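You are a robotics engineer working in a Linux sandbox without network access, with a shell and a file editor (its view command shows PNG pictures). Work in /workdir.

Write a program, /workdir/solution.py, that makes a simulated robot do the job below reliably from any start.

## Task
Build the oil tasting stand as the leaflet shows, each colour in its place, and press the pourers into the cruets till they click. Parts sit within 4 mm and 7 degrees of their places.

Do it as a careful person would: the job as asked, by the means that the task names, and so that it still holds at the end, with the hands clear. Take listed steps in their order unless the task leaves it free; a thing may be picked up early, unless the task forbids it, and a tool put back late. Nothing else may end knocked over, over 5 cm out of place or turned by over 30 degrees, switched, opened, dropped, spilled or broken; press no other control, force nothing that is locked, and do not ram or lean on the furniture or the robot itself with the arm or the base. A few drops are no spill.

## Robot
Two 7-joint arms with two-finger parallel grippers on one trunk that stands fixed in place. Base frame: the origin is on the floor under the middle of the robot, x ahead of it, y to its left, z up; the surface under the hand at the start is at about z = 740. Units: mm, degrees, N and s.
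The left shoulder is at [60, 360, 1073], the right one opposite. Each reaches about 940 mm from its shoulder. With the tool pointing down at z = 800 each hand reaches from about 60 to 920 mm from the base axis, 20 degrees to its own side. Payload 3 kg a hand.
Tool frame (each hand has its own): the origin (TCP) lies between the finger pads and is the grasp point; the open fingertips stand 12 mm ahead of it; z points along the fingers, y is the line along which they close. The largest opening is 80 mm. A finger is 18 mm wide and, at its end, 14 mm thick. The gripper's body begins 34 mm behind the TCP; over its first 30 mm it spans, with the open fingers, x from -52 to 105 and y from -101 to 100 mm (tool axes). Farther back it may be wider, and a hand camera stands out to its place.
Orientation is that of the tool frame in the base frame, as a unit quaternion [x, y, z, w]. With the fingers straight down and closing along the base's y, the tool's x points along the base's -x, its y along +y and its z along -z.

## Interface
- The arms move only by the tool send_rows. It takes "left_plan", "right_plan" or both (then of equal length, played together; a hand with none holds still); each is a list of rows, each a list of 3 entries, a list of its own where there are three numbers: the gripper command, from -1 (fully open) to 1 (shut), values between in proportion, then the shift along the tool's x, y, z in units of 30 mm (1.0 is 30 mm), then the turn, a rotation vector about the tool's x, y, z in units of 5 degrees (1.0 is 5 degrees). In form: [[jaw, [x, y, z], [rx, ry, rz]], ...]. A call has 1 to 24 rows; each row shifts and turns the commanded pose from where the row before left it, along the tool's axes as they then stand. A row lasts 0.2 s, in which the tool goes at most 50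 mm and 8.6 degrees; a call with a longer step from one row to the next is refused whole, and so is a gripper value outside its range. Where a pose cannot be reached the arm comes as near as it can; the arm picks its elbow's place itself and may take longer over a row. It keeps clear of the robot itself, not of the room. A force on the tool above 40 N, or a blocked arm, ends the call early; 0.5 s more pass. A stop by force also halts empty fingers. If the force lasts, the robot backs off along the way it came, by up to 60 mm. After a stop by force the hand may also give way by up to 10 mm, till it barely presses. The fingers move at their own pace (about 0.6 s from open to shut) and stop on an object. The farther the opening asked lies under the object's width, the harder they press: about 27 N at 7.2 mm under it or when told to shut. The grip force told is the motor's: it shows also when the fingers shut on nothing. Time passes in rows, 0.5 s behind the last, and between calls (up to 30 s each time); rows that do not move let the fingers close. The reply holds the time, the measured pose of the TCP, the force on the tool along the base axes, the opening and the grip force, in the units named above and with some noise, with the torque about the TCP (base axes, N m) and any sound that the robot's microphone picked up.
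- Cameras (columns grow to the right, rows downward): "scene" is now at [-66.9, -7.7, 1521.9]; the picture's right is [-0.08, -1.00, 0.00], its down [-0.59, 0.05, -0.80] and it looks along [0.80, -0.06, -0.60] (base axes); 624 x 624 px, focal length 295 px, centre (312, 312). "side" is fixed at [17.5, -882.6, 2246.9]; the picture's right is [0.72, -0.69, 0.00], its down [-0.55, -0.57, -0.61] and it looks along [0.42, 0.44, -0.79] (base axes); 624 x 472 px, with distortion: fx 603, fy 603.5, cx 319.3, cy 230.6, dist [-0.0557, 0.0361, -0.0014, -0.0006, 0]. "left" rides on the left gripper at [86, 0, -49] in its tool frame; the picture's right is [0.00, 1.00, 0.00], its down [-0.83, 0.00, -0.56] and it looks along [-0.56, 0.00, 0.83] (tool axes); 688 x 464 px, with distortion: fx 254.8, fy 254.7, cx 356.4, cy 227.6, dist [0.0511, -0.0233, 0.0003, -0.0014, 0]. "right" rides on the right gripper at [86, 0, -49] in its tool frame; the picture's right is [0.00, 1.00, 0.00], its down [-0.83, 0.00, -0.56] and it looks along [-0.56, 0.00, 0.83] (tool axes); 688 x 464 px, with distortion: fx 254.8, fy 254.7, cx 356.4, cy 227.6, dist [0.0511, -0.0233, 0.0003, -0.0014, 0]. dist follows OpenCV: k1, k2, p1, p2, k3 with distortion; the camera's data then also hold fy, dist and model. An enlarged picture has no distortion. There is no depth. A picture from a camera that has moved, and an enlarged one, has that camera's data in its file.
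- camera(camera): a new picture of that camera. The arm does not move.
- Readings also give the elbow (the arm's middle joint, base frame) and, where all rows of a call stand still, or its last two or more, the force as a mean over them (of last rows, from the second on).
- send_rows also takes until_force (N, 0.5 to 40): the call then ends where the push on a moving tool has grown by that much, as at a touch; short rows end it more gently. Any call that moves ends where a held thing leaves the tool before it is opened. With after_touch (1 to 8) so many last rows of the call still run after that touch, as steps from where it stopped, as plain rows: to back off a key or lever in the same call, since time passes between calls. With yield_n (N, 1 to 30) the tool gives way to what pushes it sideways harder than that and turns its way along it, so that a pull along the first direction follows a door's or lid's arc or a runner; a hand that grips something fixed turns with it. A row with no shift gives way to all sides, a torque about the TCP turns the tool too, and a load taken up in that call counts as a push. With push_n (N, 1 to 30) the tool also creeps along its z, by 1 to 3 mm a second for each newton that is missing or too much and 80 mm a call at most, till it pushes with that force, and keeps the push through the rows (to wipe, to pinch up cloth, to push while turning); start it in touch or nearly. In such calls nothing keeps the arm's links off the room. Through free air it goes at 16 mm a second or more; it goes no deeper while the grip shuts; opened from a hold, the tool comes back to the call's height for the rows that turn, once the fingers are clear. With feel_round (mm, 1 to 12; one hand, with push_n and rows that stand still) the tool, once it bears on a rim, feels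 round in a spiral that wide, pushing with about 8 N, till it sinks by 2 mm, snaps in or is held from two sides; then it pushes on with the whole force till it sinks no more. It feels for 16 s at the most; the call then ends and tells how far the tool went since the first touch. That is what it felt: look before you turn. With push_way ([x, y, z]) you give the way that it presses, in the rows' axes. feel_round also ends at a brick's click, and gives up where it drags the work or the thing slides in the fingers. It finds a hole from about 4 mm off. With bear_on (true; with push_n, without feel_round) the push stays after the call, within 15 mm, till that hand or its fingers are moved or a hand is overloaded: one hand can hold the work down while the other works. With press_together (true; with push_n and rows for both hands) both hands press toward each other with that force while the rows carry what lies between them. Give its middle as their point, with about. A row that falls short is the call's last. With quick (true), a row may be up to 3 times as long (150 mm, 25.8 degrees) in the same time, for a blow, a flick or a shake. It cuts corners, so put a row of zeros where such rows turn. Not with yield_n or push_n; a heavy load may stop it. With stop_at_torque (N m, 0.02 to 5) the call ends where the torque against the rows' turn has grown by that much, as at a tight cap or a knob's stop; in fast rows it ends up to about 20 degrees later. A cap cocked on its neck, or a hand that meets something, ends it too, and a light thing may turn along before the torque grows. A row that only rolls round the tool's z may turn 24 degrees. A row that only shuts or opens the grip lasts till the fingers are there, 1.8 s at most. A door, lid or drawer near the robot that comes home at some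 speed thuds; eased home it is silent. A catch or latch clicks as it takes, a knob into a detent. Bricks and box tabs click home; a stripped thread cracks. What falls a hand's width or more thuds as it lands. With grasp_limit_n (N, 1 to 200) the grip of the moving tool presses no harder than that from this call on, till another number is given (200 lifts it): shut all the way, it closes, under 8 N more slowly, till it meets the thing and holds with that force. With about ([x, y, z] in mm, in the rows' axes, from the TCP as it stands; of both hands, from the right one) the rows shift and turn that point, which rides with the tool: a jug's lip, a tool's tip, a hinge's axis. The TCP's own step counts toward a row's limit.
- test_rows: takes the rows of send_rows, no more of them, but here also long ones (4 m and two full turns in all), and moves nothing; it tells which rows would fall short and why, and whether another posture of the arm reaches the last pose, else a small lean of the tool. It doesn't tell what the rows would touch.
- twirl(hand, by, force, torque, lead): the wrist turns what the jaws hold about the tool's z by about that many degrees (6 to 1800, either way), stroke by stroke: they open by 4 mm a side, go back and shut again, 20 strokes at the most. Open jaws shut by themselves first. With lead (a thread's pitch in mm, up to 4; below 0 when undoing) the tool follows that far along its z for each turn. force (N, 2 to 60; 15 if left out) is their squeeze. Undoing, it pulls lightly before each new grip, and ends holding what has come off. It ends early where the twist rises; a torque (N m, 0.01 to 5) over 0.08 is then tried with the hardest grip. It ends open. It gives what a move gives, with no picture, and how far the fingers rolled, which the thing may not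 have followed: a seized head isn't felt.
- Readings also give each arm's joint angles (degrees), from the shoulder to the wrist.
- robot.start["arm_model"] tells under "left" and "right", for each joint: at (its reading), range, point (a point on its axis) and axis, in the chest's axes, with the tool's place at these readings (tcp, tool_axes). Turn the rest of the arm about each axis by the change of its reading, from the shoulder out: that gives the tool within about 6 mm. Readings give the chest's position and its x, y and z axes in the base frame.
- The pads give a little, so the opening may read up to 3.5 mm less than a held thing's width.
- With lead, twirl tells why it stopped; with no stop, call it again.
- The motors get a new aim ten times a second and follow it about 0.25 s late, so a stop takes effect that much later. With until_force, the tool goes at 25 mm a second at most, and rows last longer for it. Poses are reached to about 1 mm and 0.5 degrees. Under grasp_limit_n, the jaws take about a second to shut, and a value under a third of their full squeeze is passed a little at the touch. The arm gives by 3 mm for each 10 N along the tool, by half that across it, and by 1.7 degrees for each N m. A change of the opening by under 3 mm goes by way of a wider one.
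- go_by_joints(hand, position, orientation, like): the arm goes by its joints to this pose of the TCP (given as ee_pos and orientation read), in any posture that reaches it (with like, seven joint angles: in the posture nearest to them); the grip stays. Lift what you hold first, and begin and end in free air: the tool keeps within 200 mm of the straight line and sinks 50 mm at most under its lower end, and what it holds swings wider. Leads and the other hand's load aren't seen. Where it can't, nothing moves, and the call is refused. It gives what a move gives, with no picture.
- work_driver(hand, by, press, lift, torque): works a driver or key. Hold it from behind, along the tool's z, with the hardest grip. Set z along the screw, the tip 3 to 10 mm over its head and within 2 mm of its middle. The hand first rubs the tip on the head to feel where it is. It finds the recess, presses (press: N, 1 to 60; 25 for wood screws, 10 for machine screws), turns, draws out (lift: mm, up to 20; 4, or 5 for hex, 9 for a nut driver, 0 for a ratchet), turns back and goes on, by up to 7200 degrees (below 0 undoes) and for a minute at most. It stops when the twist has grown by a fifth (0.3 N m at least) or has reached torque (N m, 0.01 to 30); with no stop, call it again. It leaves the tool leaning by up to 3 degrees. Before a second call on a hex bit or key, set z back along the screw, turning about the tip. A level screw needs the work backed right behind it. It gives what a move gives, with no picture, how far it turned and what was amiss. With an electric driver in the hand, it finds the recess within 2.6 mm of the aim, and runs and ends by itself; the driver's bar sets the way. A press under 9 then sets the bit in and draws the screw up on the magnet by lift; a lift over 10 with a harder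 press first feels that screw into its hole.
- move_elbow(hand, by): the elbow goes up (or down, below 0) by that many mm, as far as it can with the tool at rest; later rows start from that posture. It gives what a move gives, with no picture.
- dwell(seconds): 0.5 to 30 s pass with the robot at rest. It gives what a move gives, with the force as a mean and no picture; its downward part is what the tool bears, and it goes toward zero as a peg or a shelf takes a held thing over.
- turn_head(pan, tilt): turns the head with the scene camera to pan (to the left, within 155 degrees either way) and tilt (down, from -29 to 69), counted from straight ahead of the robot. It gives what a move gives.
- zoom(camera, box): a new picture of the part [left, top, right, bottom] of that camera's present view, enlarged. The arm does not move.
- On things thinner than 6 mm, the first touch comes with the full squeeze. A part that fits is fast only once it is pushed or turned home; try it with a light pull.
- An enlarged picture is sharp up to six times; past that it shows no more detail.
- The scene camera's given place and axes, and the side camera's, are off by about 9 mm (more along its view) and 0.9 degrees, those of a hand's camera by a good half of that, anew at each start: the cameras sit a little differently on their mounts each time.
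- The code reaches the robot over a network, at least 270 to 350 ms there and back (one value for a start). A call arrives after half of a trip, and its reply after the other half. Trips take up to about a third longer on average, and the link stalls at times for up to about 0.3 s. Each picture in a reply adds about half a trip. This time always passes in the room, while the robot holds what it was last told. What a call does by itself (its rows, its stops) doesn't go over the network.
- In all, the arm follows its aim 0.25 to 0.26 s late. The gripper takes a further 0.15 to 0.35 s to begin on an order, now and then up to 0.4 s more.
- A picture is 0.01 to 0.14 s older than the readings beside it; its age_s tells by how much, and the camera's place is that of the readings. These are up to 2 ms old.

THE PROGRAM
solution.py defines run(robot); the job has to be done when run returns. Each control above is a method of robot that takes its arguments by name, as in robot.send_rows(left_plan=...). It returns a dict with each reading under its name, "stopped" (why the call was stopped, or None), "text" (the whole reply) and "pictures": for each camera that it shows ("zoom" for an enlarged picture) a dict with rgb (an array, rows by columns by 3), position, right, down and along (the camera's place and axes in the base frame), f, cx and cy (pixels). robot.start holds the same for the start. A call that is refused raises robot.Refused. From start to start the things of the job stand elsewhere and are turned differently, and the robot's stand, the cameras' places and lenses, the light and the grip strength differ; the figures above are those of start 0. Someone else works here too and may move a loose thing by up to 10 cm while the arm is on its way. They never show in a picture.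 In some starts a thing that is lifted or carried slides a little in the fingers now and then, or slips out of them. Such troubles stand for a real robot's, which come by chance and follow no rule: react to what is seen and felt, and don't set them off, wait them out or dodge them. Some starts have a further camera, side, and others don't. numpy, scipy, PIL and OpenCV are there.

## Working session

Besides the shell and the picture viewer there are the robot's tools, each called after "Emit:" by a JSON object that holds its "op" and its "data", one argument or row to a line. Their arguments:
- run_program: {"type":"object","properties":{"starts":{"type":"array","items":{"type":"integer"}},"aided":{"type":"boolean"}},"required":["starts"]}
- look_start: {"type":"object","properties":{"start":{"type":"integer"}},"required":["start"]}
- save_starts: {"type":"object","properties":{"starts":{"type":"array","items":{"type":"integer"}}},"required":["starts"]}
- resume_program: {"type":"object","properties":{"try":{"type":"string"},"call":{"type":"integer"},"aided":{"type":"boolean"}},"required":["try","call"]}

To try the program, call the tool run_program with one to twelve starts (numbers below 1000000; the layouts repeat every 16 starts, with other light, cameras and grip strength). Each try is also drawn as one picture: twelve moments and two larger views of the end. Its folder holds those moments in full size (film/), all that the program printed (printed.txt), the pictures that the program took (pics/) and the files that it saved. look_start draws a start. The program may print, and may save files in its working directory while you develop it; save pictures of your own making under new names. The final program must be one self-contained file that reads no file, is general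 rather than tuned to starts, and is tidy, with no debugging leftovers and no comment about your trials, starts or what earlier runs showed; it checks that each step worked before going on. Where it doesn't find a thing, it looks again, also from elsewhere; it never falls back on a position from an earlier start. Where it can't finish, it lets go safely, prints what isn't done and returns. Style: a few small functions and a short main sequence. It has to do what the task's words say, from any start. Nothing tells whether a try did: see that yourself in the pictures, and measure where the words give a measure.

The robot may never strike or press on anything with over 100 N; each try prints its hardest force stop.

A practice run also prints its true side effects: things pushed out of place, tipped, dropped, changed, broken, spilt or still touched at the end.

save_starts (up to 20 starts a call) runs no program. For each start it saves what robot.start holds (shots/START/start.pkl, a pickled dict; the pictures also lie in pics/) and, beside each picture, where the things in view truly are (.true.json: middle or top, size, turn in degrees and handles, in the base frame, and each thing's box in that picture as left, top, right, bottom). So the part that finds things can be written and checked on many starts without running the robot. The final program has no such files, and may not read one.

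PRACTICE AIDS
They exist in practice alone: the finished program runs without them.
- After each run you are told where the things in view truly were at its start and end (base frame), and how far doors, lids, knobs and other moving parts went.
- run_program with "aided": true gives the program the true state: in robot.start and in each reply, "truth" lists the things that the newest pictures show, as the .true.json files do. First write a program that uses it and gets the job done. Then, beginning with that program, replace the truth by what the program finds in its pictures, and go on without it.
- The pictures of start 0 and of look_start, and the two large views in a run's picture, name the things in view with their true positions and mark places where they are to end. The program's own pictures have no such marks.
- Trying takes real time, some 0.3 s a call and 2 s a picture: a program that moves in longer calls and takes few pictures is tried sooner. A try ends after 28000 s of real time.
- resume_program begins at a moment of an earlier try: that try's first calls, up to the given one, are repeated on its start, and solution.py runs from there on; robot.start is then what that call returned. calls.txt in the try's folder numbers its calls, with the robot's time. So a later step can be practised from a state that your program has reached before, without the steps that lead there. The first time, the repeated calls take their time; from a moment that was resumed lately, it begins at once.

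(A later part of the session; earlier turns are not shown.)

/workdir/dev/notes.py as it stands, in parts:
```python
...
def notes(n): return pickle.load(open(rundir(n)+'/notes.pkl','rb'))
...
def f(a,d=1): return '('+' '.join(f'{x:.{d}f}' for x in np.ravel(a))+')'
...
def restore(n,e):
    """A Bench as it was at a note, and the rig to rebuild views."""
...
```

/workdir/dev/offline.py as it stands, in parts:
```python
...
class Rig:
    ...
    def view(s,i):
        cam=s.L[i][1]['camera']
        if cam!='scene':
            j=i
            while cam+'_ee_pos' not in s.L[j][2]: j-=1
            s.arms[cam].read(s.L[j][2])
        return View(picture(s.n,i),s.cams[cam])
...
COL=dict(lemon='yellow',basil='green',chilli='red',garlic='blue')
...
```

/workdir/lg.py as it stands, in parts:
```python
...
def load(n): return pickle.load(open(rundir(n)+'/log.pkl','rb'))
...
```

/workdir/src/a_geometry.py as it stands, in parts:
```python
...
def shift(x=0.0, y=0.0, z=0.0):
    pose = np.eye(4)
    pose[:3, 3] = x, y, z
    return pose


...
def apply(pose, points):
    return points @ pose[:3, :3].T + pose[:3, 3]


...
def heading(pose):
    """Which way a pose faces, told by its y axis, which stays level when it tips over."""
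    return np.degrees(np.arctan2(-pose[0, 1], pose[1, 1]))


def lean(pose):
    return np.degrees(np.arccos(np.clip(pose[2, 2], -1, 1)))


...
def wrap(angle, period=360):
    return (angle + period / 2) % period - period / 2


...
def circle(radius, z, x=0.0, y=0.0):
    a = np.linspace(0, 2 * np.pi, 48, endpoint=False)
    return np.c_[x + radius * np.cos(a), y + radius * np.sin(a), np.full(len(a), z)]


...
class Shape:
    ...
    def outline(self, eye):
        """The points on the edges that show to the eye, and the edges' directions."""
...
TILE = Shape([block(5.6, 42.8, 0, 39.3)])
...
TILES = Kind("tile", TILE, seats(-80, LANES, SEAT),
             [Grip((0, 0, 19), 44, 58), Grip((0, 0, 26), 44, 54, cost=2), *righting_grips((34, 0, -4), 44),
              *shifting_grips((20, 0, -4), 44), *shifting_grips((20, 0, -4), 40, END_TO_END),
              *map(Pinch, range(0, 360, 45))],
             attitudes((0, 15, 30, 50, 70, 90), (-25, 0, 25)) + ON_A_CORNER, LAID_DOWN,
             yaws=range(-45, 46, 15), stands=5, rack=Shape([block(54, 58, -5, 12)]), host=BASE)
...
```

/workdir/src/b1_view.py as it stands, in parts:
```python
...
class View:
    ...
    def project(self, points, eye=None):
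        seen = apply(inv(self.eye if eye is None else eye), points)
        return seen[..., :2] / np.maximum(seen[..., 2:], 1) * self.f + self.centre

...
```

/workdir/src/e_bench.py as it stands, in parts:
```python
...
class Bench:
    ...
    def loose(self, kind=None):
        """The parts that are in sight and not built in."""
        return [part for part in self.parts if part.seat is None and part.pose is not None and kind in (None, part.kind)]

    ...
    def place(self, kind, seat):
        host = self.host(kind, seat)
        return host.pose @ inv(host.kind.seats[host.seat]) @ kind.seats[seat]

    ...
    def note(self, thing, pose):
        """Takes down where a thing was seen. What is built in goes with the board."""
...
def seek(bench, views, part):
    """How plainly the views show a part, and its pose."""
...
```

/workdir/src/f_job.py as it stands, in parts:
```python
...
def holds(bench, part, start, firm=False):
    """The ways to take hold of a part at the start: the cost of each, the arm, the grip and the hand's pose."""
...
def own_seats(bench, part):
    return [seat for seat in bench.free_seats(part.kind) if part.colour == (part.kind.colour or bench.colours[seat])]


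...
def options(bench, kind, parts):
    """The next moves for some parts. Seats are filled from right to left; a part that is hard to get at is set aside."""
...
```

```bash
cd /workdir; cat src/e_bench.py
```

```text
# ---------------------------------------------------------------- what stands where

TABLE_HEIGHT = 740.0
SEEN, CLEAR, PLAIN = 0.3, 0.42, 0.55        # how well a thing shows: just enough, fairly, beyond doubt
LEDGES = BOARD_TOP, 17, 39, 84              # heights of what may catch a dropped part: board, rack, dish, rail
BOARD_LOOKS = (-60, 60, 190, 50, 5), (-110, 0, 170, 0, 30), (-130, -20, 130, -25, 50)   # x, y, z, azimuth, pitch
LOOKOUTS = [(pitch, x, y, 150) for pitch, x in ((30, 740), (0, 600), (50, 880)) for y in (240, 40, 440)]


class Bench:
    """The arms, the head's camera, and what is known of the things on the table."""

    def __init__(self, robot):
        self.arms = [Arm(robot, side) for side in ("left", "right")]
        robot.turn_head(pan=-3, tilt=38)
        self.head = Camera(robot, "scene", robot.camera(camera="scene")["pictures"]["scene"])
        self.table, self.colours, self.step, self.fixtures = TABLE_HEIGHT, None, None, []
        self.rooms = {}                     # the hand's clearance at the poses tried for the next move
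        self.board = Thing(BOARD, None, BASE.colour, BASE, 0)
        self.parts = [Thing(kind.shape, None, kind.colour or colour, kind)
                      for kind in STEPS for colour in COLOURS[:len(kind.seats)]]

    def things(self, without=None):
        everything = [self.board, *self.parts, *self.fixtures]
        return [thing for thing in everything if thing.pose is not None and thing is not without]

    def loose(self, kind=None):
        """The parts that are in sight and not built in."""
        return [part for part in self.parts if part.seat is None and part.pose is not None and kind in (None, part.kind)]

    def missing(self):
        return [part for part in self.parts if part.pose is None]

    def obstacles(self, without=None):
        return np.concatenate([apply(thing.pose, thing.shape.skin) for thing in self.things(without)])

    def gaps(self, points, without=None):
        """How far each point lies from the nearest thing."""
        return np.min([box_distances(thing.shape.boxes, apply(inv(thing.pose), points))
                       for thing in self.things(without)], axis=0)

    def host(self, kind, seat):
        """The thing that takes a part in at this seat."""
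        return next(thing for thing in self.things()
                    if thing.kind is kind.host and thing.seat == seat % len(kind.host.seats))

    def place(self, kind, seat):
        host = self.host(kind, seat)
        return host.pose @ inv(host.kind.seats[host.seat]) @ kind.seats[seat]

    def free_seats(self, kind):
        """From right to left."""
        taken = [part.seat for part in self.parts if part.kind is kind]
        return [seat for seat in reversed(range(len(kind.seats))) if seat not in taken]

    def vacant_racks(self, kind):
        return [rack.pose for rack in self.fixtures if rack.shape is kind.rack
                and all(distance(rack.pose, part.pose) > 20 for part in self.loose(kind))]

    def is_ready(self, thing, pose):
        """Whether a thing at this pose stands as it was laid out."""
        return not fallen(pose) and abs(pose[2, 3] - self.table - thing.kind.stands) < 2

    def note(self, thing, pose):
        """Takes down where a thing was seen. What is built in goes with the board."""
        for part in self.parts if thing is self.board else []:
            if part.seat is not None:
                part.pose = pose @ inv(thing.pose) @ part.pose
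        if thing.kind.rack and self.is_ready(thing, pose):
            self.fixtures = [other for other in self.fixtures if distance(other.pose, pose) > 20]
            self.fixtures += racked(thing.kind, pose)
        thing.pose = pose

    def region(self, xs, ys):
        return np.array(list(itertools.product(xs, ys, (self.table, self.table + 120))))


def travel(bench, arm, goal):
    """Takes a hand to the goal, with the other one out of the way."""
    if distance(arm.pose, goal) < 15 and angle(arm.pose, goal) < 12:
        arm.go(goal)
    else:
        park(bench, [other for other in bench.arms if other is not arm])
        arm.go(*route(bench, arm, goal))


def park(bench, arms):
    for arm in arms:
        if distance(arm.pose, arm.rest) > 12:
            arm.go(*route(bench, arm, arm.rest))
            if abs(arm.joints[0]) > 40 or arm.joints[1] < 0:
                arm.unwind()


def head_views(bench):
    return [bench.head.look(bench.region((520, 1000), ys)) for ys in ((-620, -130), (-260, 200), (80, 520))]


def hand_views(bench, lookouts):
    """Views from the hands, each of a square on the table."""
    for arm, pitch, x, y, half in lookouts:
        with contextlib.suppress(Trouble):
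            travel(bench, arm, shift(710, y, bench.table + 270) @ attitude(0, pitch))
            yield arm.camera.look(bench.region((x - half, x + half), (y - half, y + half)))


def get_ready(bench):
    """Turns the hands' cameras to the table, finds the board, and learns from it how the cameras sit."""
    for arm in bench.arms:
        arm.unwind()
    for ys in ((-260, 200), (-620, 520)):
        view = bench.head.look(bench.region((520, 1000), ys))
        support, seen = sight_board(view, bench.table + np.arange(-36, 37, 12), BASE.yaws, TABLE)
        if support > SEEN:
            break
    else:
        raise Trouble("the board is not to be seen")
    sightings = [(view, seen)]
    bench.board.pose = rough = shift(*seen[:2, 3], bench.table) @ turn(z=heading(seen))
    for arm in bench.arms:
        for x, y, z, azimuth, pitch in BOARD_LOOKS:
            arm.go(rough @ shift(x, y * arm.outward, z) @ attitude(azimuth * arm.outward, pitch))
            view = arm.camera.look()
            support, seen = sight_board(view, bench.table + np.arange(-24, 25, 6),
                                        heading(rough) + np.array((-2, 0, 2)), around(rough, 70))
            LOG('board', None, support, seen, rough)
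            sightings += [(view, seen)] if support > SEEN else []
        arm.go(at_height(arm.pose, bench.table + 280), arm.rest)
    if len({view.camera for view, _ in sightings}) < 3:
        raise Trouble("a hand's camera does not show the board")
    bench.board.pose = calibrate(sightings)
    bench.table = bench.board.pose[2, 3]


def ledges(bench, area, part):
    """The levels at which a dropped part may have come to rest, each with the spots of the area that are that high."""
    yield bench.table, area
    for level in bench.table + np.array(LEDGES):
        at, above = (bench.gaps(np.c_[area, np.full(len(area), level + up)], part) for up in (0, 4))
        yield level, area[(at < 8) & (above > np.maximum(at, 0))]
    hollows = [bench.place(kind, seat) for kind in (TILES, DISHES, POSTS, SIGNS) for seat in bench.free_seats(kind)]
    hollows += [dish.pose for dish in bench.things(part) if dish.kind is DISHES]
    yield bench.table + SEAT, area[cdist(area, np.array(hollows)[:, :2, 3]).min(1) < 35]


def searches(bench, masks, part):
    """Ever wider searches for a part. Each gives how plainly it shows, its pose, and the doubt in that search."""
    kind, others, known = part.kind, bench.things(part), part.pose is not None
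    standing, doubt = attitudes([0], yaws=kind.yaws or [0]), 0.08 * known
    if known:
        yield *judge(masks, kind, part.pose, others, 6), 0
    if part.last is None or not kind.rack:
        stances = [shift(z=bench.table + kind.stands) @ stance for stance in standing]
        yield *find(masks, kind, stances, around(part.pose, 150) if known else TABLE, others), doubt
    if part.last is None:
        return
    open_seats = [bench.place(kind, seat) for seat in bench.free_seats(kind) if kind is bench.step]
    for pose in bench.vacant_racks(kind) + open_seats:
        yield *judge(masks, kind, pose, others), doubt
    for falls, more in (standing + attitudes([90]), 0.03), (kind.falls, 0.1):
        for level, area in ledges(bench, around(part.pose, 60) if known else around(part.last, 260), part):
            stances = [kind.shape.resting(fall, level) for fall in falls]
            yield *find(masks, kind, stances, area, others), doubt + more


def seek(bench, views, part):
    """How plainly the views show a part, and its pose."""
    others = bench.things(part)
    masks, found = colour_masks(views, part.colour, others), (0.0, None)
    for quality, pose, doubt in searches(bench, masks, part):
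        LOG('fallen', part, quality, pose, None, doubt)
        found = best([found, (quality - doubt, pose)])
        if found[0] > PLAIN:
            break
    if part.kind is TILES and part.last is not None and found[0] > SEEN:
        return found[0], judge(masks, TILES, by_its_print(views, found[1], others), others)[1]
    return found


def look_again(bench, views, thing):
    """Sees where a thing stands now, be it where it was or near there. Returns whether it was seen."""
    quality, pose = seek(bench, views, thing)
    LOG('pre', thing, quality, pose, thing.pose)
    if quality > SEEN:
        bench.note(thing, pose)
    return quality > SEEN


def search(bench, views):
    """Looks for the missing parts. The plain and tall ones come first, since they may hide or resemble others."""
    found, fresh = {part: seek(bench, views, part) for part in bench.missing()}, True
    while found:
        part = max(found, key=lambda part: (found[part][0] > CLEAR, found[part][0] + part.shape.height / 600))
        (quality, pose), others = found.pop(part), bench.things(part)
        masks = colour_masks(views, part.colour, others)
        if not fresh and (quality < CLEAR or judge(masks, part.kind, pose, others)[0] < quality - 0.1):
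            quality, pose = seek(bench, views, part)
        LOG('search', part, quality, pose, None)
        if quality > SEEN:
            bench.note(part, pose)
            fresh = False


def find_leaflet(bench, views):
    for view in views:
        plan = None if bench.colours else read_leaflet(view, bench.table)
        if plan:
            bench.colours = plan[0]
            bench.fixtures.append(Thing(LEAFLET, plan[1]))


def survey(bench):
    """Reads the leaflet and sees where the loose parts are; while one is missing, it looks from elsewhere too."""
    views = [arm.camera.look() for arm in bench.arms if distance(arm.pose, arm.rest) > 12]
    park(bench, bench.arms)
    views += head_views(bench)
    views += hand_views(bench, [(arm, 40, 770, 320 * arm.outward, 200) for arm in bench.arms])
    for thing in [bench.board, *bench.loose()] if bench.step else []:
        if not look_again(bench, views, thing) and thing is not bench.board:
            thing.lose()
    lasts = [part.last[:2, 3] for part in bench.missing() if part.last is not None]
    lookouts = [(arm, pitch, x, y * arm.outward, half) for pitch, x, y, half in LOOKOUTS for arm in bench.arms]
    lookouts.sort(key=lambda lookout: min((np.linalg.norm(last - lookout[2:4]) for last in lasts), default=0))
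    for more in itertools.chain([None], hand_views(bench, lookouts[:5] if lasts else lookouts)):
        views = [*views[-2:], more] if more else views
        find_leaflet(bench, views)
        search(bench, views)
        if bench.colours and not bench.missing():
            return
    if not bench.colours:
        raise Trouble("the leaflet cannot be read")
```

```bash
cd /workdir; cat src/f_job.py
```

```text
# ---------------------------------------------------------------- choosing a grasp

# Where a part is to go (a seat on the board, or else a spot to wait on), the hand's pose on it,
# and how it is turned from that goal when it is let go.
Plan = namedtuple("Plan", "cost part seat spot arm grip hand release")
LET_GO = 8.0                                # the fingers open this much wider to let go
EASY, DETOUR = 9.0, 6.0                     # what an easy plan costs at most; what setting a part aside adds


def way_off(part, pose, hand, frame=UPRIGHT):
    """The shift up the frame's z that takes the hand clear of a part at this pose."""
    top = ((apply(pose, part.shape.corners) - hand[:3, 3]) @ frame[:3, 2]).max()
    return frame[:3, 2] * (top + (54 if fallen(pose) else 32))


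def taking(part, pose, grip, hand):
    """The hand's pose on a part at this pose, and the shift by which it comes and goes."""
    take = pose @ turn(y=-grip.tip) @ hand
    return take, way_off(part, pose, take, pose @ grip.frame)


def putting(part, pose, hand):
    """The same for putting it there."""
    return pose @ hand, np.maximum(way_off(part, pose, pose @ hand), (0, 0, part.kind.entry + 10))


def neighbours(bench, part, pose):
    """The points of other things that may be in the hand's way at a part."""
    own_rack = part.kind.rack if bench.is_ready(part, pose) else None
    points = np.concatenate([apply(thing.pose, thing.shape.skin) for thing in bench.things(part)
                             if thing.shape is not own_rack])
    near = np.linalg.norm(points[:, :2] - pose[:2, 3], axis=1) < 380
    return points[near & (points[:, 2] > min(part.shape.lowest(pose) + 4, bench.table + BOARD_TOP + 1))]


def awkwardness(bench, arm, pose, off, opening, obstacles):
    """How much is against the hand coming to a pose in a straight line, from this far off."""
    cost = max(strain(arm, pose), strain(arm, shift(*off) @ pose))
    if cost == np.inf or headroom(bench, pose, corners_of(finger_boxes(opening))) < -5:
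        return np.inf
    key = arm, opening, *pose.round(2).flat, *off.round()
    if key not in bench.rooms:
        way = [shift(*off * t) @ pose for t in np.linspace(0, 1, 4)]
        bench.rooms[key] = clearance(bench, arm, way, opening, obstacles)
    return cost + max(12 - bench.rooms[key], 0) ** 2 / 16 if bench.rooms[key] > 2 else np.inf


def holds(bench, part, start, firm=False):
    """The ways to take hold of a part at the start: the cost of each, the arm, the grip and the hand's pose."""
    here, found = neighbours(bench, part, start), []
    grips = [grip for grip in part.kind.grips if lean(start @ grip.frame) < grip.slant and grip.firm >= firm]
    for arm, grip in itertools.product(bench.arms, grips):
        for pitch in grip.pitches:
            against = grip.cost + abs(pitch - np.mean(grip.pitches)) / 20
            takes = [(against + awkwardness(bench, arm, *taking(part, start, grip, hand), grip.opening, here), hand)
                     for hand in grip.hands(pitch)]
            takes = sorted(takes, key=lambda take: take[0])[:1 if len(grip.spins) > 1 else None]
            found += [(cost, arm, grip, hand) for cost, hand in takes if cost < np.inf]
    return found


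def plans(bench, part, ways, seat=None, spot=None):
    """The plans that put a part, held in one of these ways, in a seat or down on a spot."""
    goal = bench.place(part.kind, seat) if spot is None else spot
    there = neighbours(bench, part, goal)
    for first, arm, grip, hand in ways:
        for release in grip.releases(goal):
            cost = awkwardness(bench, arm, *putting(part, goal @ release, hand), grip.width + LET_GO, there)
            if cost < np.inf:
                yield Plan(first + cost + DETOUR * (seat is None), part, seat, spot, arm, grip, hand, release)


def target(bench, plan):
    return (bench.place(plan.part.kind, plan.seat) if plan.spot is None else plan.spot) @ plan.release


def own_seats(bench, part):
    return [seat for seat in bench.free_seats(part.kind) if part.colour == (part.kind.colour or bench.colours[seat])]


def free_spots(bench, part):
    """Poses on clear places of the table in which a part could wait, the nearest first."""
    shape, (x, y) = part.shape, part.pose[:2, 3]
    places = itertools.product(np.arange(570, max(x, 720), 35), y + np.arange(-280, 281, 35))
    rests = [rest for rest in part.kind.rests if lean(rest) < lean(part.pose) + 45]
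    for place, rest in itertools.product(sorted(places, key=lambda at: np.hypot(at[0] - x, at[1] - y)), rests):
        spot = shape.resting(shift(*place - apply(rest, shape.middle)[:2]) @ rest, bench.table)
        skin = apply(spot, shape.skin[::5])
        if skin[:, 0].min() > 535 and abs(place[1]) < max(abs(y) + 1, 400) and bench.gaps(skin, part).min() > 16:
            yield spot


def detours(bench, part):
    """The plans that set a part aside, on the nearest spot from which it is easy to go on, or at least possible."""
    def onward(spot):
        goals = [(seat, None) for seat in own_seats(bench, part)] + [(None, rack) for rack in racks if fallen(spot)]
        firm_ways = holds(bench, part, spot, firm=True)
        return (plan.cost for goal in goals for plan in plans(bench, part, firm_ways, *goal))

    ways, racks = holds(bench, part, part.pose), bench.vacant_racks(part.kind)
    if not ways:
        return []
    spots = racks + list(itertools.islice(free_spots(bench, part), 300 if fallen(part.pose) else 45))
    limits = [(EASY - 3, 18), (20, np.inf)] if fallen(part.pose) else [(EASY - 3, np.inf)]
    for (most_on, most_there), spot in itertools.product(limits, spots):
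        if any(cost < most_on for cost in onward(spot)):
            found = [plan for plan in plans(bench, part, ways, spot=spot) if plan.cost < most_there]
            if found:
                return found
    return []


def options(bench, kind, parts):
    """The next moves for some parts. Seats are filled from right to left; a part that is hard to get at is set aside."""
    found = []
    for seat in bench.free_seats(kind):
        found += [plan for part in parts if seat in own_seats(bench, part)
                  for plan in plans(bench, part, holds(bench, part, part.pose, firm=True), seat)]
        if any(plan.cost < EASY or fallen(plan.part.pose) for plan in found):
            return found
    return found + [plan for part in parts for plan in detours(bench, part)]


def in_reach(bench, plan):
    take, off = taking(plan.part, plan.part.pose, plan.grip, plan.hand)
    put, up = putting(plan.part, target(bench, plan), plan.hand)
    return plan.arm.reaches(shift(*off) @ take, take, shift(*off) @ take, shift(*up) @ put, put)


def choose(bench, kind):
    """The next move of a step; a part that has gone astray comes first."""
    bench.rooms = {}
    astray = [part for part in bench.loose(kind) if not bench.is_ready(part, part.pose)]
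    found = sorted(options(bench, kind, astray) or options(bench, kind, bench.loose(kind)), key=lambda plan: plan.cost)
    if not found:
        raise Trouble(f"no {kind.name} can be found and reached")
    return next((plan for plan in found[:12] if in_reach(bench, plan)), found[0])


# ---------------------------------------------------------------- taking a part

def is_gone(bench, view, part):
    """Whether a place where a part should plainly show holds nothing of its colour."""
    core = apply(part.pose, part.shape.core)
    shown = view.shows(core, bench.things(part))
    return shown.mean() > 0.5 and sample(view.mask(part.colour), view.project(core))[shown].mean() < 0.05


def vantage(bench, arm, pose):
    """A free pose at or over the given one from which the hand's camera looks straight down."""
    poses = [shift(*pose[:3, 3] + (0, 0, up)) @ attitude(heading(pose) + 180, 25) for up in range(0, 140, 20)]
    return next((one for one in poses
                 if strain(arm, one) < np.inf and clearance(bench, arm, [one], arm.opening, bench.obstacles()) > 15), pose)


def approach(bench, plan, wary):
    """Brings the open hand over the part and looks. Returns whether the plan still holds."""
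    def against(pose):
        way = taking(part, pose, plan.grip, plan.hand)
        return awkwardness(bench, arm, *way, plan.grip.opening, neighbours(bench, part, pose))

    arm, part, expected = plan.arm, plan.part, plan.part.pose
    take, off = taking(part, part.pose, plan.grip, plan.hand)
    arm.opening = plan.grip.opening
    travel(bench, arm, vantage(bench, arm, shift(*off) @ take) if plan.grip.lying else shift(*off) @ take)
    close, wide = arm.camera.look(apply(part.pose, part.shape.corners), 30), arm.camera.look()
    if not look_again(bench, [close, wide], part):
        raise Trouble(f"the {part} is not where it was")
    for other in bench.loose() if wary else ():
        if other is not part and distance(other.pose, part.pose) < 220 and is_gone(bench, wide, other):
            raise Trouble(f"the {other} is not where it was")
    return (distance(part.pose, expected) < 5 and angle(part.pose, expected) < 10
            and against(part.pose) < against(expected) + 1.5)


def pick_up(bench, plan):
    arm, part = plan.arm, plan.part
    take, off = taking(part, part.pose, plan.grip, plan.hand)
    travel(bench, arm, shift(*off - 8 * unit(off)) @ take)
    arm.slide((take - arm.pose)[:3, 3], 5, until_force=6)
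    LOG('down', part, 0, arm.pose, take)
    if distance(arm.pose, take) > (8 if fallen(part.pose) else 4):
        raise Trouble(f"the fingers met something on their way down to the {part}")
    arm.grip(SHUT)
    if abs(arm.gap - plan.grip.width) > 4:
        raise Trouble(f"the fingers did not close on the {part}")
    short = (inv(take) @ arm.pose)[:3, 3] * (1, 0, 1)
    arm.carry(part, arm.pose @ shift(*-short) @ inv(plan.hand))
    arm.slide(off, 10)


# ---------------------------------------------------------------- putting it in

AIMS = (0, 0), (1.5, 0), (-1.5, 0), (0, 1.5), (0, -1.5), (0, 0)


def slides(plan):
    """How far down the part may have slid while the fingers still hold the same piece of it."""
    tips = apply(plan.grip.frame, np.array(plan.grip.at))[2]
    feet, tops = plan.part.shape.boxes[:, :, 2].T
    least = 0 if plan.part.last is None else -6             # a dropped part may have lain higher than it seemed
    return np.arange(least, max(tops[feet < max(tips, 1)].max() - tips, 7), 6)


def check_hold(bench, plan):
    """Sees how the part lies in the fingers now: as before, slid down, or swung round. Returns the hand's view."""
    arm, part = plan.arm, plan.part
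    corners, others = apply(part.pose, part.shape.corners), bench.things(part)
    grasped, pivot = arm.pose @ inv(plan.hand), shift(*arm.pose[:3, 3]) @ turn(z=heading(arm.pose))
    swing, spin = min(120 / distance(arm.pose, part.pose), 2), 1.5 if part.kind.yaws else 0
    cases = [(part.pose, (2, 1, 1, swing / 3, swing, spin), 0),
             *((shift(z=-by) @ grasped, (2, 1, 3, swing / 3, swing, spin), 0.05) for by in slides(plan)),
             *((pivot @ shift(z=-2) @ turn(y=by) @ inv(pivot) @ grasped, (5, 1, 8, 1, 10, spin), 0.12)
               for by in (-16, 0, 16, 32))]
    if plan.grip.edge_on:
        support, pose = likeliest(bench.head.look(corners, 40), part.shape, cases, others + arm.hand(), pivot)
        LOG('head', part, support, pose, part.pose)
        cases = [(pose, (0, 1.5, 0, swing / 2, 0, spin), 0)] if support > SEEN else cases
    view = arm.camera.look(corners, 45)
    support, pose = likeliest(view, part.shape, cases, others, pivot)
    LOG('hold', part, [support], pose, part.pose)
    if support < SEEN:
        raise Trouble(f"it cannot be seen how the {part} lies in the fingers")
    arm.carry(part, pose)
    return view


def check_host(bench, host, place, view):
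    """Sees where the thing that is to take a part in stands now."""
    play = np.array((1, 1, 0, 0, 0, 0.25 if host.kind.yaws else 0))
    cases = [(host.pose, 2 * play, 0), (host.pose, 5 * play, 0.06)]
    support, pose = likeliest(view, host.shape, cases, bench.things(host), place)
    LOG('host', host, support, pose @ inv(host.pose) @ place, place)
    if support < SEEN:
        raise Trouble(f"the {host} is not where it was")
    bench.note(host, pose)


def sink(arm, goal):
    """Lowers the load till it touches. On a long way down it is steered back onto its line."""
    for above in (10, 5) if distance(arm.load.pose, goal) > 40 else ():
        if arm.slide((shift(z=above) @ goal - arm.load.pose)[:3, 3], 2, until_force=5):
            return
    arm.slide((0, 0, (goal - arm.load.pose)[2, 3] - 5), 2, until_force=5)


def insert(arm, goal, entry, feel=2.5):
    """Lowers the load into its place. If it meets the rim, tries a little to each side and then feels round.
    Returns whether it went in."""
    def height():
        return arm.load.pose[2, 3] - goal[2, 3]

    def ease_down(if_under):
        if 1.5 + entry / 30 < height() < if_under:
            arm.press(7, int(np.clip(height() / 2, 8, 24)), yield_n=1)
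            LOG('yield', arm.load, 0, arm.load.pose, goal)

    for x, y in AIMS:
        arm.go(shift(x, y, entry + 7) @ goal @ inv(arm.hold))
        for above, gain in ((entry + 5, 1), (entry + 3, 0.6)):
            arm.slide((shift(x, y, above) @ goal - arm.load.pose)[:3, 3] * (gain, gain, 1), 5)
        LOG('aim', arm.load, 0, arm.load.pose, goal)
        sink(arm, goal)
        LOG('lowered', arm.load, 0, arm.load.pose, goal)
        ease_down(entry - 4)
        if not entry or height() < entry / 2:
            break
    else:
        arm.press(7, 3, feel_round=feel)
        LOG('felt', arm.load, 0, arm.load.pose, goal)
        ease_down(entry - 3)
    return height() < max(5, entry / 4)


def clicked(arm):
    return arm.heard.rfind("snap") > arm.heard.rfind("pop")


def click_home(plan):
    """Presses a pourer till it clicks: as it is held, or else with the fingertips on its collar."""
    arm = plan.arm
    if not clicked(arm):
        arm.press(12, 3, feel_round=4)
        LOG('pressed', arm.load, 1, arm.pose, arm.pose)
    if not clicked(arm):
        arm.grip(plan.grip.width + LET_GO)
        arm.slide((0, 0, 20), 10)
        arm.grip(13)
        arm.slide((0, 0, -35), 2, until_force=12)
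        LOG('pressed', plan.part, 2, arm.pose, arm.pose)


def let_go(plan):
    arm = plan.arm
    arm.grip(max(arm.gap, plan.grip.width) + LET_GO)
    arm.slide(way_off(plan.part, arm.pose @ inv(plan.hand), arm.pose), 15)


def set_down(bench, plan, spot):
    """Puts the load down on a spot or, where there is no way there, straight down."""
    arm, part, rack = plan.arm, plan.part, plan.part.kind.rack
    entry = rack.height - part.shape.lowest(UPRIGHT) if rack and bench.is_ready(part, spot) else 0
    goal = spot @ turn(y=-plan.grip.tip)
    try:
        travel(bench, arm, shift(z=entry + 20) @ goal @ inv(arm.hold))
        with contextlib.suppress(Trouble):
            check_hold(bench, plan)
        insert(arm, goal, entry)
        part.pose = spot
    except Trouble:
        if arm.load:
            arm.slide((0, 0, bench.table - part.shape.lowest(part.pose)), 3, until_force=4)
        raise
    finally:
        let_go(plan)


def lower_in(bench, plan):
    """Holds the load over its seat, looks, and lowers it in; after a miss it looks again and feels more widely."""
    arm, part, kind = plan.arm, plan.part, plan.part.kind
    hover, feel = shift(z=kind.entry + 12), 2.5
    for _ in range(7):
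        travel(bench, arm, hover @ target(bench, plan) @ inv(arm.hold))
        view = check_hold(bench, plan)
        check_host(bench, bench.host(kind, plan.seat), target(bench, plan), view)
        goal = target(bench, plan)
        if distance(part.pose, hover @ goal) < 5 and angle(part.pose, goal) < 4:
            if insert(arm, goal, kind.entry, feel):
                return
            arm.slide((0, 0, (hover @ goal - part.pose)[2, 3]), 10)
            feel = 5
    raise Trouble(f"the {part} does not go in")


def put_in(bench, plan):
    """Builds the load in, lets go, and checks that it sits in its place."""
    arm, part, kind = plan.arm, plan.part, plan.part.kind
    arm.heard = ""
    lower_in(bench, plan)
    goal = target(bench, plan)
    if kind is POURERS:
        click_home(plan)
    let_go(plan)
    view = (bench.head if plan.grip.edge_on else arm.camera).look(apply(part.pose, part.shape.corners), 25)
    support, part.pose = likeliest(view, part.shape, [(goal, (4, 4, 0, 0, 0, 1 if kind.yaws else 0), 0)],
                                   bench.things(part) + arm.hand())
    LOG('after', part, support, part.pose, goal, arm.heard)
    if support < SEEN or distance(part.pose, goal) > (3 if kind.loose_fit else 7):
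        raise Trouble(f"the {part} does not sit in its place")
    if kind is POURERS and not clicked(arm):
        raise Trouble(f"the {part} has not clicked")
    part.seat, part.pose = plan.seat, goal


def move(bench, plan):
    """Carries a plan out. Whatever happens, the hand ends empty and clear of the part."""
    origin = plan.part.pose
    try:
        pick_up(bench, plan)
        if plan.spot is None:
            put_in(bench, plan)
        else:
            set_down(bench, plan, target(bench, plan))
            plan.part.pose = plan.spot
    except Trouble:
        if plan.arm.load:
            set_down(bench, plan, origin)
        else:
            let_go(plan)
        raise


def build(bench, kind):
    """One step of the leaflet: puts in all parts of a kind. After a trouble it looks round afresh."""
    bench.step, troubles = kind, 0
    for _ in range(len(kind.seats) + 20):
        plan = None
        try:
            plan = choose(bench, kind)
            LOG('plan', plan.part, plan.cost, plan.part.pose, plan.spot, plan.arm.side, kind.grips.index(plan.grip), rotvec(plan.hand @ turn(x=180)).round(), round(angle(plan.release, UPRIGHT)))
            if approach(bench, plan, wary=troubles < 2):
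                move(bench, plan)
        except Trouble as trouble:
            print(f"Trouble: {trouble}.")
            LOG('trouble', None, 0, None, None, str(trouble))
            troubles += 1 if plan else 3
            if troubles > 5:
                break
            survey(bench)
            if not bench.loose(kind):
                break
        if not bench.free_seats(kind):
            return
    raise Trouble(f"the {kind.name} step cannot be finished")


def run(robot):
    bench = Bench(robot)
    try:
        get_ready(bench)
        survey(bench)
        for kind in STEPS:
            build(bench, kind)
    except (Trouble, robot.Refused) as trouble:
        print(f"Giving up: {trouble}.")
    try:
        park(bench, bench.arms)
    except (Trouble, robot.Refused) as trouble:
        print(f"The hands stay where they are: {trouble}.")
    left = ", ".join(str(part) for part in bench.parts if part.seat is None)
    print(f"Not done: {left}." if left else "The stand is built.")
```

```bash
cd /workdir; cat dev/t_ink.py; cat dev/notes.py; cat dev/drop.py; cat dev/offaim.py; cat dev/mk_resume.py; diff runs/src_025/e_bench.py src/e_bench.py
```

```text
"""Replays the first survey after each tile drop."""
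from notes import *
import offline, glob
INK=[]
offline.LOG=lambda tag,thing,q,*a: INK.append(q) if tag=='ink' else None
def cases(runs):
    for run in runs:
        for d in sorted(glob.glob(f'runs/{run:03d}_start*')):
            n=(run,int(d.split('start')[1]))
            for e in notes(n):
                if e['tag']=='trouble' and 'tile is no longer' in e['more'][0]: yield n,e
for k,(n,tr) in enumerate(cases([int(a) for a in sys.argv[2:]])):
    if k%2!=int(sys.argv[1]): continue
    L=load(n); name=' '.join(tr['more'][0].split()[1:3]); b=restore(n,tr); b.step=TILES; b.rooms={}
    b.fixtures=[x for x in b.fixtures if x.shape is not TILES.rack or abs(x.pose[1,3]+465)<10]
    part=[p for p in b.parts if str(p)==name][0]; word={v:k for k,v in COL.items()}[part.colour]
    side=[k[:-5] for k in L[tr['call']][1] if k.endswith('_plan')][0]; part.last=shift(*L[tr['call']][2][side+'_ee_pos'])
    idx=[i for i in range(tr['call'],len(L)) if L[i][0]=='zoom'][:6]; views=[b.rig.view(i) for i in idx]
    T=[t for i in idx for t in L[i][2]['truth'] if t['name']==word+' tile'][-1]
    t0=time.time(); INK.clear(); q,pose=seek(b,views,part); t1=time.time()
    if pose is None: print(n,'none'); continue
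    b.note(part,pose)
    for a in b.arms: a.pose=a.rest
    ps=sorted(options(b,TILES,[part]),key=lambda p:p.cost)[:1]
    print(n,f"true{f(T['centre'],0)} h{wrap(T['yaw']+90):.0f} t{T['tilt']} | {q:.2f} d{f(apply(pose,TILE.middle)-T['centre'],0)} h{heading(pose):.0f} t{lean(pose):.0f} ink{f(INK,1)} {t1-t0:.0f}s |",
      [(round(p.cost,1),p.arm.side,TILES.grips.index(p.grip),p.seat,None if p.spot is None else (f(p.spot[:3,3],0),round(lean(p.spot)),round(heading(p.spot)))) for p in ps],f'{time.time()-t1:.0f}s',flush=True)
from offline import *
import functools
def LOG(*a): pass
@functools.lru_cache(16)
def notes(n): return pickle.load(open(rundir(n)+'/notes.pkl','rb'))
KINDS={k.name:k for k in STEPS+(BASE,)}
def true_of(n,e):
    L=load(n); c=e['call']; kind=e['name'].split()[-1]; ref=e['pose'] if e['pose'] is not None else e['expected']
    if kind not in SH or kind=='pourer' or ref is None or L[c][0]!='zoom': return None
    T=[t for t in L[c][2].get('truth',[]) if t['name'].endswith(kind)]
    return min(T,key=lambda t:distance(tpose(t),ref),default=None)
def f(a,d=1): return '('+' '.join(f'{x:.{d}f}' for x in np.ravel(a))+')'
def line(n,e):
    s=f"{e['call']} {e['tag']} {e['name']} {f(e['value'],2) if np.any(e['value']) else ''}"
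    if e['pose'] is not None:
        s+=' d'+f((e['pose']-e['expected'])[:3,3])+' r'+f(rotvec(e['pose']@inv(e['expected']))) if e['expected'] is not None else f(e['pose'][:3,3],0)
    t=true_of(n,e) if e['tag'] in('pre','hold','after','nb') else None
    if t and e['pose'] is not None: s+=' vsT'+f((e['pose']-tpose(t))[:3,3])+(f" tilt{t['tilt']}" if t['tilt'] else '')
    return s+' '+' '.join(str(m) for m in e['more'])
def tell(n,a=0,b=9999,tags=None,name=''):
    for e in notes(n):
        if a<=e['call']<=b and (tags is None and e['tag']!='nb' or tags and e['tag'] in tags) and name in e['name']: print(line(n,e))
def restore(n,e):
    """A Bench as it was at a note, and the rig to rebuild views."""
    r=Rig(n); st=e['state']; b=Bench.__new__(Bench); b.arms=list(r.arms.values()); b.head=r.cams['scene']; b.table,b.colours=st['table'],st['colours']
    for k,c in r.cams.items(): c.error,c.white=st['cams'][k]
    th=[Thing(KINDS[k].shape,p,c,KINDS[k],s) if isinstance(k,str) else Thing(KINDS[k[0]].rack if k else LEAFLET,p) for k,c,p,s in st['things']]
    b.board,b.parts,b.fixtures=th[0],th[1:21],th[21:]
    j=e['call']
    while 'left_ee_pos' not in r.L[j][2]: j-=1
    for a in b.arms:
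        a.read(r.L[j][2])
        if a.side in st['loads']: a.load,a.hold=b.parts[st['loads'][a.side][0]],st['loads'][a.side][1]
    b.rig=r; return b
def note_at(n,call,tag=None): return [e for e in notes(n) if e['call']==call and tag in(None,e['tag'])][-1]
def overlay(n,call,tag=None):
    b=restore(n,note_at(n,call,tag)); v=b.rig.view(call); im=(v.rgb*170).clip(0,255).astype(np.uint8)[:,:,::-1].copy()
    for t in b.things():
        if t.kind:
            for p in v.outline(t.shape,t.pose,b.things(t))[1]: cv2.circle(im,tuple((p*16).round().astype(int).tolist()),14,(255,0,255),-1,cv2.LINE_AA,4)
    return im
def moved(n):
    """Loose things whose true place changed on the table."""
    seen=[]
    for i,l in enumerate(load(n)):
        for t in l[2].get('truth',[]) if l[0] in('zoom','start','camera') else []:
            c=np.array(t['centre']); onboard=610<c[0]<830 and -240<c[1]<140
            if t['foot_top_z'][0]<755 and not onboard and not any(nm==t['name'] and np.linalg.norm(c-p)<3 for nm,p in seen):
                seen.append((t['name'],c))
                if i>36: print('  new at',i,t['name'],c,'tilt',t['tilt'],'| plans',[(e['call'],e['name']) for e in notes(n) if e['tag']=='plan' and e['call']<=i][-2:])
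def digest(n):
    """One short line for each put-in: what was not plain."""
    out=[]; cur=''
    for e in notes(n):
        t=e['tag']; d=(e['pose']-e['expected'])[:3,3] if e['pose'] is not None and e['expected'] is not None else None
        if t=='plan': out.append(cur); w=e['name'].split(); cur=f"{e['call']}:{w[0][0]}{w[1][:2]}{e['more'][0][0].upper()}"
        if t=='hold' and (np.linalg.norm(d)>2.5 or angle(e['pose'],e['expected'])>2.5 or e['value'][0]<.42): cur+=f" hold{e['value'][0]:.2f}{f(d,0)}{angle(e['pose'],e['expected']):.0f}"
        if t=='host' and (np.linalg.norm(d)>2.5 or e['value']<.42): cur+=f" host{e['value']:.2f}{f(d[:2],0)}"
        if t in('lowered','felt','yield','pressed') and (d[2]>1.5 or t!='lowered'): cur+=f" {t[0]}{d[2]:.1f}"
        if t=='after' and (e['value']<.42 or np.linalg.norm(d)>2.5 or ('pourer' in e['name'])!=('snap' in e['more'][0])): cur+=f" after{e['value']:.2f}{f(d[:2],0)}'{e['more'][0]}'"
        if t in('gone','unseen','seated?'): cur+=f" {t}[{e['name']} {e['value']:.2f}]"
        if t=='pre' and (e['value']<.45 or np.linalg.norm(d if d is not None else 9)>5) and cur.count(' ')==0: cur+=f" pre{e['value']:.2f}"
        if t=='trouble': cur+=' TROUBLE'
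    print(n[1],' | '.join(c for c in out+[cur] if ' ' in c))
if __name__=='__main__': exec(sys.argv[1])


# practice only: lets chosen parts go in mid-carry
_go, _build = Arm.go, build
DROP = dict(rng=None, count={}, at={})
def _go2(self, *goals):
    kind = self.load.kind.name if self.load else None
    if kind and len(goals) > 1:
        if DROP['rng'] is None:
            DROP['rng'] = rng = np.random.default_rng(int(abs(np.sum(REC.start['pictures']['scene']['position'])) * 10) + DROP_SEED)
            DROP['at'] = {k.name: int(rng.integers(len(k.seats))) for k in STEPS if rng.uniform() < DROP_SHARE.get(k.name, 0)}
            print('drops', DROP['at'])
        DROP['count'][kind] = DROP['count'].get(kind, -1) + 1
        if DROP['count'][kind] == DROP['at'].get(kind):
            poses = sum([between(a, b, 25) + [b] for a, b in zip((self.pose, *goals), goals)], []) + [goals[-1]] * 4
            k = int(DROP['rng'].integers(2, len(poses) - 2))
            if k > 20: self.play(poses[:k - 10]); poses = poses[k - 10:]; k = 10
            rows = self.rows(poses[:k + 3])
            for row in rows[k - 1:]: row[0] = 1 - 2 * (self.gap + 10) / 80
            self.read(self.robot.send_rows(**{self.side + '_plan': rows}))
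            print('DROP', self.load, len(REC.log), self.load.pose[:3, 3].round())
            self.play([self.pose]); self.play([self.pose])
    _go(self, *goals)
Arm.go = _go2
def build(bench, kind):
    try: _build(bench, kind)
    except Trouble as e:
        print('FAILED', e)
        if kind not in (TILES, DISHES) and not (kind is CRUETS and len(bench.free_seats(kind)) == 1): raise
        for seat in bench.free_seats(kind):
            part = next(p for p in bench.parts if p.kind is kind and p.seat is None and seat in own_seats(bench, p))
            if part.pose is None: part.pose = shift(300, 0, 0)
            part.seat = seat
        if kind is CRUETS:
            part = bench.loose(POURERS)[-1]; part.seat = seat


# practice only: dishes alone, aimed a little off
_insert, _build, RNG = insert, build, np.random.default_rng(1)
def insert(arm, goal, entry, feel=2.5):
    a = RNG.uniform(0, 6.3)
    return _insert(arm, shift(1.0 * np.cos(a), 1.0 * np.sin(a)) @ goal, entry, feel)
def build(bench, kind):
    if kind in (TILES, DISHES, POSTS): _build(bench, kind)
"""Dev build that goes on from the state at a trouble of an earlier try: RUN START [troubleIdx] [kinds]"""
from notes import *
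import base64
n=(int(sys.argv[1]),int(sys.argv[2])); L=load(n)
a=sys.argv[3] if len(sys.argv)>3 else '0'
e=[e for e in notes(n) if e['tag']=='trouble'][int(a)] if a.isdigit() else [e for e in notes(n) if e['tag']=='plan' and a in e['name']][0]; print(e['call'],e['more'])
plan=[p for p in notes(n) if p['tag']=='plan' and p['call']<=e['call']][-1]
side=plan['more'][0]; j=e['call']
while side+'_ee_pos' not in L[j][2]: j-=1
st=dict(e['state'],last=shift(*L[j][2][side+'_ee_pos']),step=plan['name'].split()[-1])
hook=f'''

import base64, pickle
ST = pickle.loads(base64.b64decode({base64.b64encode(pickle.dumps(st))!r}))
KINDS = {{k.name: k for k in STEPS + (BASE,)}}
_init0, _build0 = Bench.__init__, build
def _init1(self, robot):
    robot.start = dict(robot.start, pictures={{s: robot.camera(camera=s)['pictures'][s] for s in ('left', 'right')}})
    _init0(self, robot)
Bench.__init__ = _init1
def get_ready(b):
    b.table, b.colours, b.step = ST['table'], ST['colours'], KINDS[ST['step']]
    for c in [b.head] + [a.camera for a in b.arms]: c.error, c.white = ST['cams'][c.name]
    th = [Thing(KINDS[k].shape, p, c, KINDS[k], s) if isinstance(k, str) else Thing(KINDS[k[0]].rack if k else LEAFLET, p) for k, c, p, s in ST['things']]
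    b.board, b.parts, b.fixtures = th[0], th[1:21], th[21:]
    for p in b.missing(): p.last = ST['last']
    for a in b.arms: a.grip(50)
def build(b, kind):
    if b.free_seats(kind) and kind.name in {(sys.argv[4] if len(sys.argv)>4 else st['step'])!r}: _build0(b, kind)
'''
open('solution.py','w').write(source(*sorted(f[:-3] for f in os.listdir('src') if f.endswith('.py')))+hook+(open(sys.argv[5]).read() if len(sys.argv)>5 else '')+open('dev/record.py').read())
57a58,61
>     def vacant_racks(self, kind):
>         return [rack.pose for rack in self.fixtures if rack.shape is kind.rack
>                 and all(distance(rack.pose, part.pose) > 20 for part in self.loose(kind))]
> 
150,151c154,156
<     stances = [shift(z=bench.table + kind.stands) @ stance for stance in standing]
<     yield *find(masks, kind, stances, around(part.pose, 150) if known else TABLE, others), doubt
---
>     if part.last is None or not kind.rack:
>         stances = [shift(z=bench.table + kind.stands) @ stance for stance in standing]
>         yield *find(masks, kind, stances, around(part.pose, 150) if known else TABLE, others), doubt
154,155c159,161
<     for seat in bench.free_seats(kind) if kind is bench.step else []:
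<         yield *judge(masks, kind, bench.place(kind, seat), others), doubt
---
>     open_seats = [bench.place(kind, seat) for seat in bench.free_seats(kind) if kind is bench.step]
>     for pose in bench.vacant_racks(kind) + open_seats:
>         yield *judge(masks, kind, pose, others), doubt
164,165c170,172
<     found = 0.0, None
<     for quality, pose, doubt in searches(bench, colour_masks(views, part.colour, bench.things(part)), part):
---
>     others = bench.things(part)
>     masks, found = colour_masks(views, part.colour, others), (0.0, None)
>     for quality, pose, doubt in searches(bench, masks, part):
169a177,178
>     if part.kind is TILES and part.last is not None and found[0] > SEEN:
>         return found[0], judge(masks, TILES, by_its_print(views, found[1], others), others)[1]
```

```bash
cd /workdir; export OMP_NUM_THREADS=1 OPENBLAS_NUM_THREADS=1; cat > dev/t_one.py <<'E'
"""One tile drop: RUN START idx; every search and the plans with and without the other tiles."""
from notes import *
import offline
n=(int(sys.argv[1]),int(sys.argv[2])); tr=[e for e in notes(n) if e['tag']=='trouble' and 'tile is no longer' in e['more'][0]][int(sys.argv[3])]
L=load(n); name=' '.join(tr['more'][0].split()[1:3]); b=restore(n,tr); b.step=TILES; b.rooms={}
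b.fixtures=[x for x in b.fixtures if x.shape is not TILES.rack or abs(x.pose[1,3]+465)<10]
part=[p for p in b.parts if str(p)==name][0]; word={v:k for k,v in COL.items()}[part.colour]
side=[k[:-5] for k in L[tr['call']][1] if k.endswith('_plan')][0]; part.last=shift(*L[tr['call']][2][side+'_ee_pos'])
idx=[i for i in range(tr['call'],len(L)) if L[i][0]=='zoom'][:6]; views=[b.rig.view(i) for i in idx]
T=[t for i in idx for t in L[i][2]['truth'] if t['name']==word+' tile'][-1]; print(idx,T['centre'],wrap(T['yaw']+90),T['tilt'],T['foot_top_z'])
def LOG(tag,thing,q,pose,*a):
    if tag=='fallen' and pose is not None: print(f"  {q:.2f} doubt{a[-1]:.2f} d{f(apply(pose,TILE.middle)-T['centre'],0)} h{heading(pose):.0f} t{lean(pose):.0f}")
    if tag=='ink': print('  ink',f(q))
offline.LOG=LOG
q,pose=seek(b,views,part); print(f"{q:.2f} d{f(apply(pose,TILE.middle)-T['centre'],0)} h{heading(pose):.0f} t{lean(pose):.0f}")
b.note(part,pose)
for a in b.arms: a.pose=a.rest
def show():
    b.rooms={}
    ps=sorted(options(b,TILES,[part]),key=lambda p:p.cost)[:1]
    print(len(holds(b,part,part.pose)),'holds',[(round(p.cost,1),p.arm.side,TILES.grips.index(p.grip),p.seat,None if p.spot is None else (f(p.spot[:3,3],0),round(lean(p.spot)),round(heading(p.spot)))) for p in ps])
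show()
for p in b.loose(TILES):
    if p is not part: p.seat=own_seats(b,p)[0]; p.pose=b.place(TILES,p.seat)
show()
v=views[-1]; im=(v.rgb*170).clip(0,255).astype(np.uint8)[:,:,::-1].copy()
for p in v.outline(TILE,pose,[])[1]: cv2.circle(im,tuple((p*16).round().astype(int).tolist()),10,(255,0,255),-1,cv2.LINE_AA,4)
c=v.project(np.array(T['centre'],float)).astype(int); im=cv2.copyMakeBorder(im,100,100,100,100,0)[c[1]:c[1]+200,c[0]:c[0]+200]
cv2.imwrite(f'v/t{n[1]}.png',cv2.resize(im,None,fx=2.5,fy=2.5))
E
(python3 dev/t_one.py 25 703 0; python3 dev/t_one.py 25 709 0) > /tmp/o1 2>&1 & (python3 dev/t_one.py 25 704 1; python3 dev/t_one.py 25 702 0) > /tmp/o2 2>&1; wait; cat /tmp/o1 /tmp/o2; python3 -c "
import cv2,numpy as np
i=[cv2.imread(f'v/t{n}.png') for n in (703,709,704,702)]
cv2.imwrite('v/a.png',np.vstack([np.hstack(i[:2]),np.hstack(i[2:])]))"
```

```text
[64, 66, 67, 68, 70, 73] [715.0, -440.0, 776.0] -1.0 0 [756.0, 796.0]
  0.00 doubt0.00 d(-24 -25 -11) h-0 t0
  0.00 doubt0.00 d(76 -25 -11) h-0 t0
  0.00 doubt0.00 d(-76 356 -6) h-0 t0
  0.00 doubt0.00 d(-75 424 -6) h-0 t0
  0.00 doubt0.00 d(-75 492 -6) h-0 t0
  0.52 doubt0.03 d(-4 -3 -16) h-3 t0
  0.49 doubt0.03 d(0 3 8) h-2 t0
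  0.52 doubt0.03 d(-1 -0 1) h-1 t0
  0.51 doubt0.10 d(-4 -3 -16) h-3 t0
  0.49 doubt0.10 d(0 3 8) h-2 t0
  0.52 doubt0.10 d(-1 -0 1) h-1 t0
  0.10 doubt0.10 d(-29 28 -0) h88 t38
  ink (2.6 4.1 7.0 5.3)
0.49 d(-4 -3 -16) h177 t180
0 holds []
10 holds [(np.float64(19.9), 'right', 12, None, ('(625 -373 743)', 90, -180))]
[51, 54, 55, 56, 59, 64] [705.0, -438.0, 759.0] 0.0 90 [756.0, 762.0]
  0.10 doubt0.00 d(-16 -26 6) h3 t0
  0.00 doubt0.00 d(-67 286 11) h0 t0
  0.00 doubt0.00 d(-67 354 11) h0 t0
  0.00 doubt0.00 d(-67 422 11) h0 t0
  0.00 doubt0.00 d(-67 490 11) h0 t0
  0.29 doubt0.03 d(1 8 -16) h-143 t90
  0.67 doubt0.03 d(-1 -0 0) h-1 t91
  ink (28.0 12.7 3.5 13.9)
0.64 d(-1 -0 0) h-1 t91
0 holds []
58 holds [(np.float64(24.3), 'right', 6, None, ('(590 -438 743)', 90, -180))]
[78, 81, 82, 83, 85, 89] [659.0, -330.0, 743.0] 47.0 90 [740.0, 746.0]
  0.00 doubt0.00 d(31 -135 21) h0 t0
  0.00 doubt0.00 d(-21 178 26) h0 t0
  0.00 doubt0.00 d(-21 246 26) h0 t0
  0.00 doubt0.00 d(-21 314 26) h0 t0
  0.00 doubt0.00 d(-22 382 26) h0 t0
  0.79 doubt0.03 d(-0 -1 -1) h47 t90
  ink (51.4 22.2 5.1 22.5)
0.76 d(-0 -1 -1) h47 t90
0 holds []
0 holds []
[49, 53, 54, 55, 57, 62] [708.0, -457.0, 759.0] -7.0 90 [756.0, 762.0]
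  0.27 doubt0.00 d(-15 -6 6) h1 t0
  0.00 doubt0.00 d(-69 305 11) h-0 t0
  0.00 doubt0.00 d(-69 373 11) h-0 t0
  0.00 doubt0.00 d(-69 441 11) h-0 t0
  0.00 doubt0.00 d(-69 509 11) h-0 t0
  0.37 doubt0.03 d(-16 2 1) h-7 t0
  0.69 doubt0.03 d(1 0 2) h173 t91
  ink (2.0 16.6 46.9 17.1)
0.66 d(1 0 2) h-7 t89
40 holds [(np.float64(6.8), 'right', 2, 3, None)]
120 holds [(np.float64(5.5), 'right', 2, 3, None)]
```

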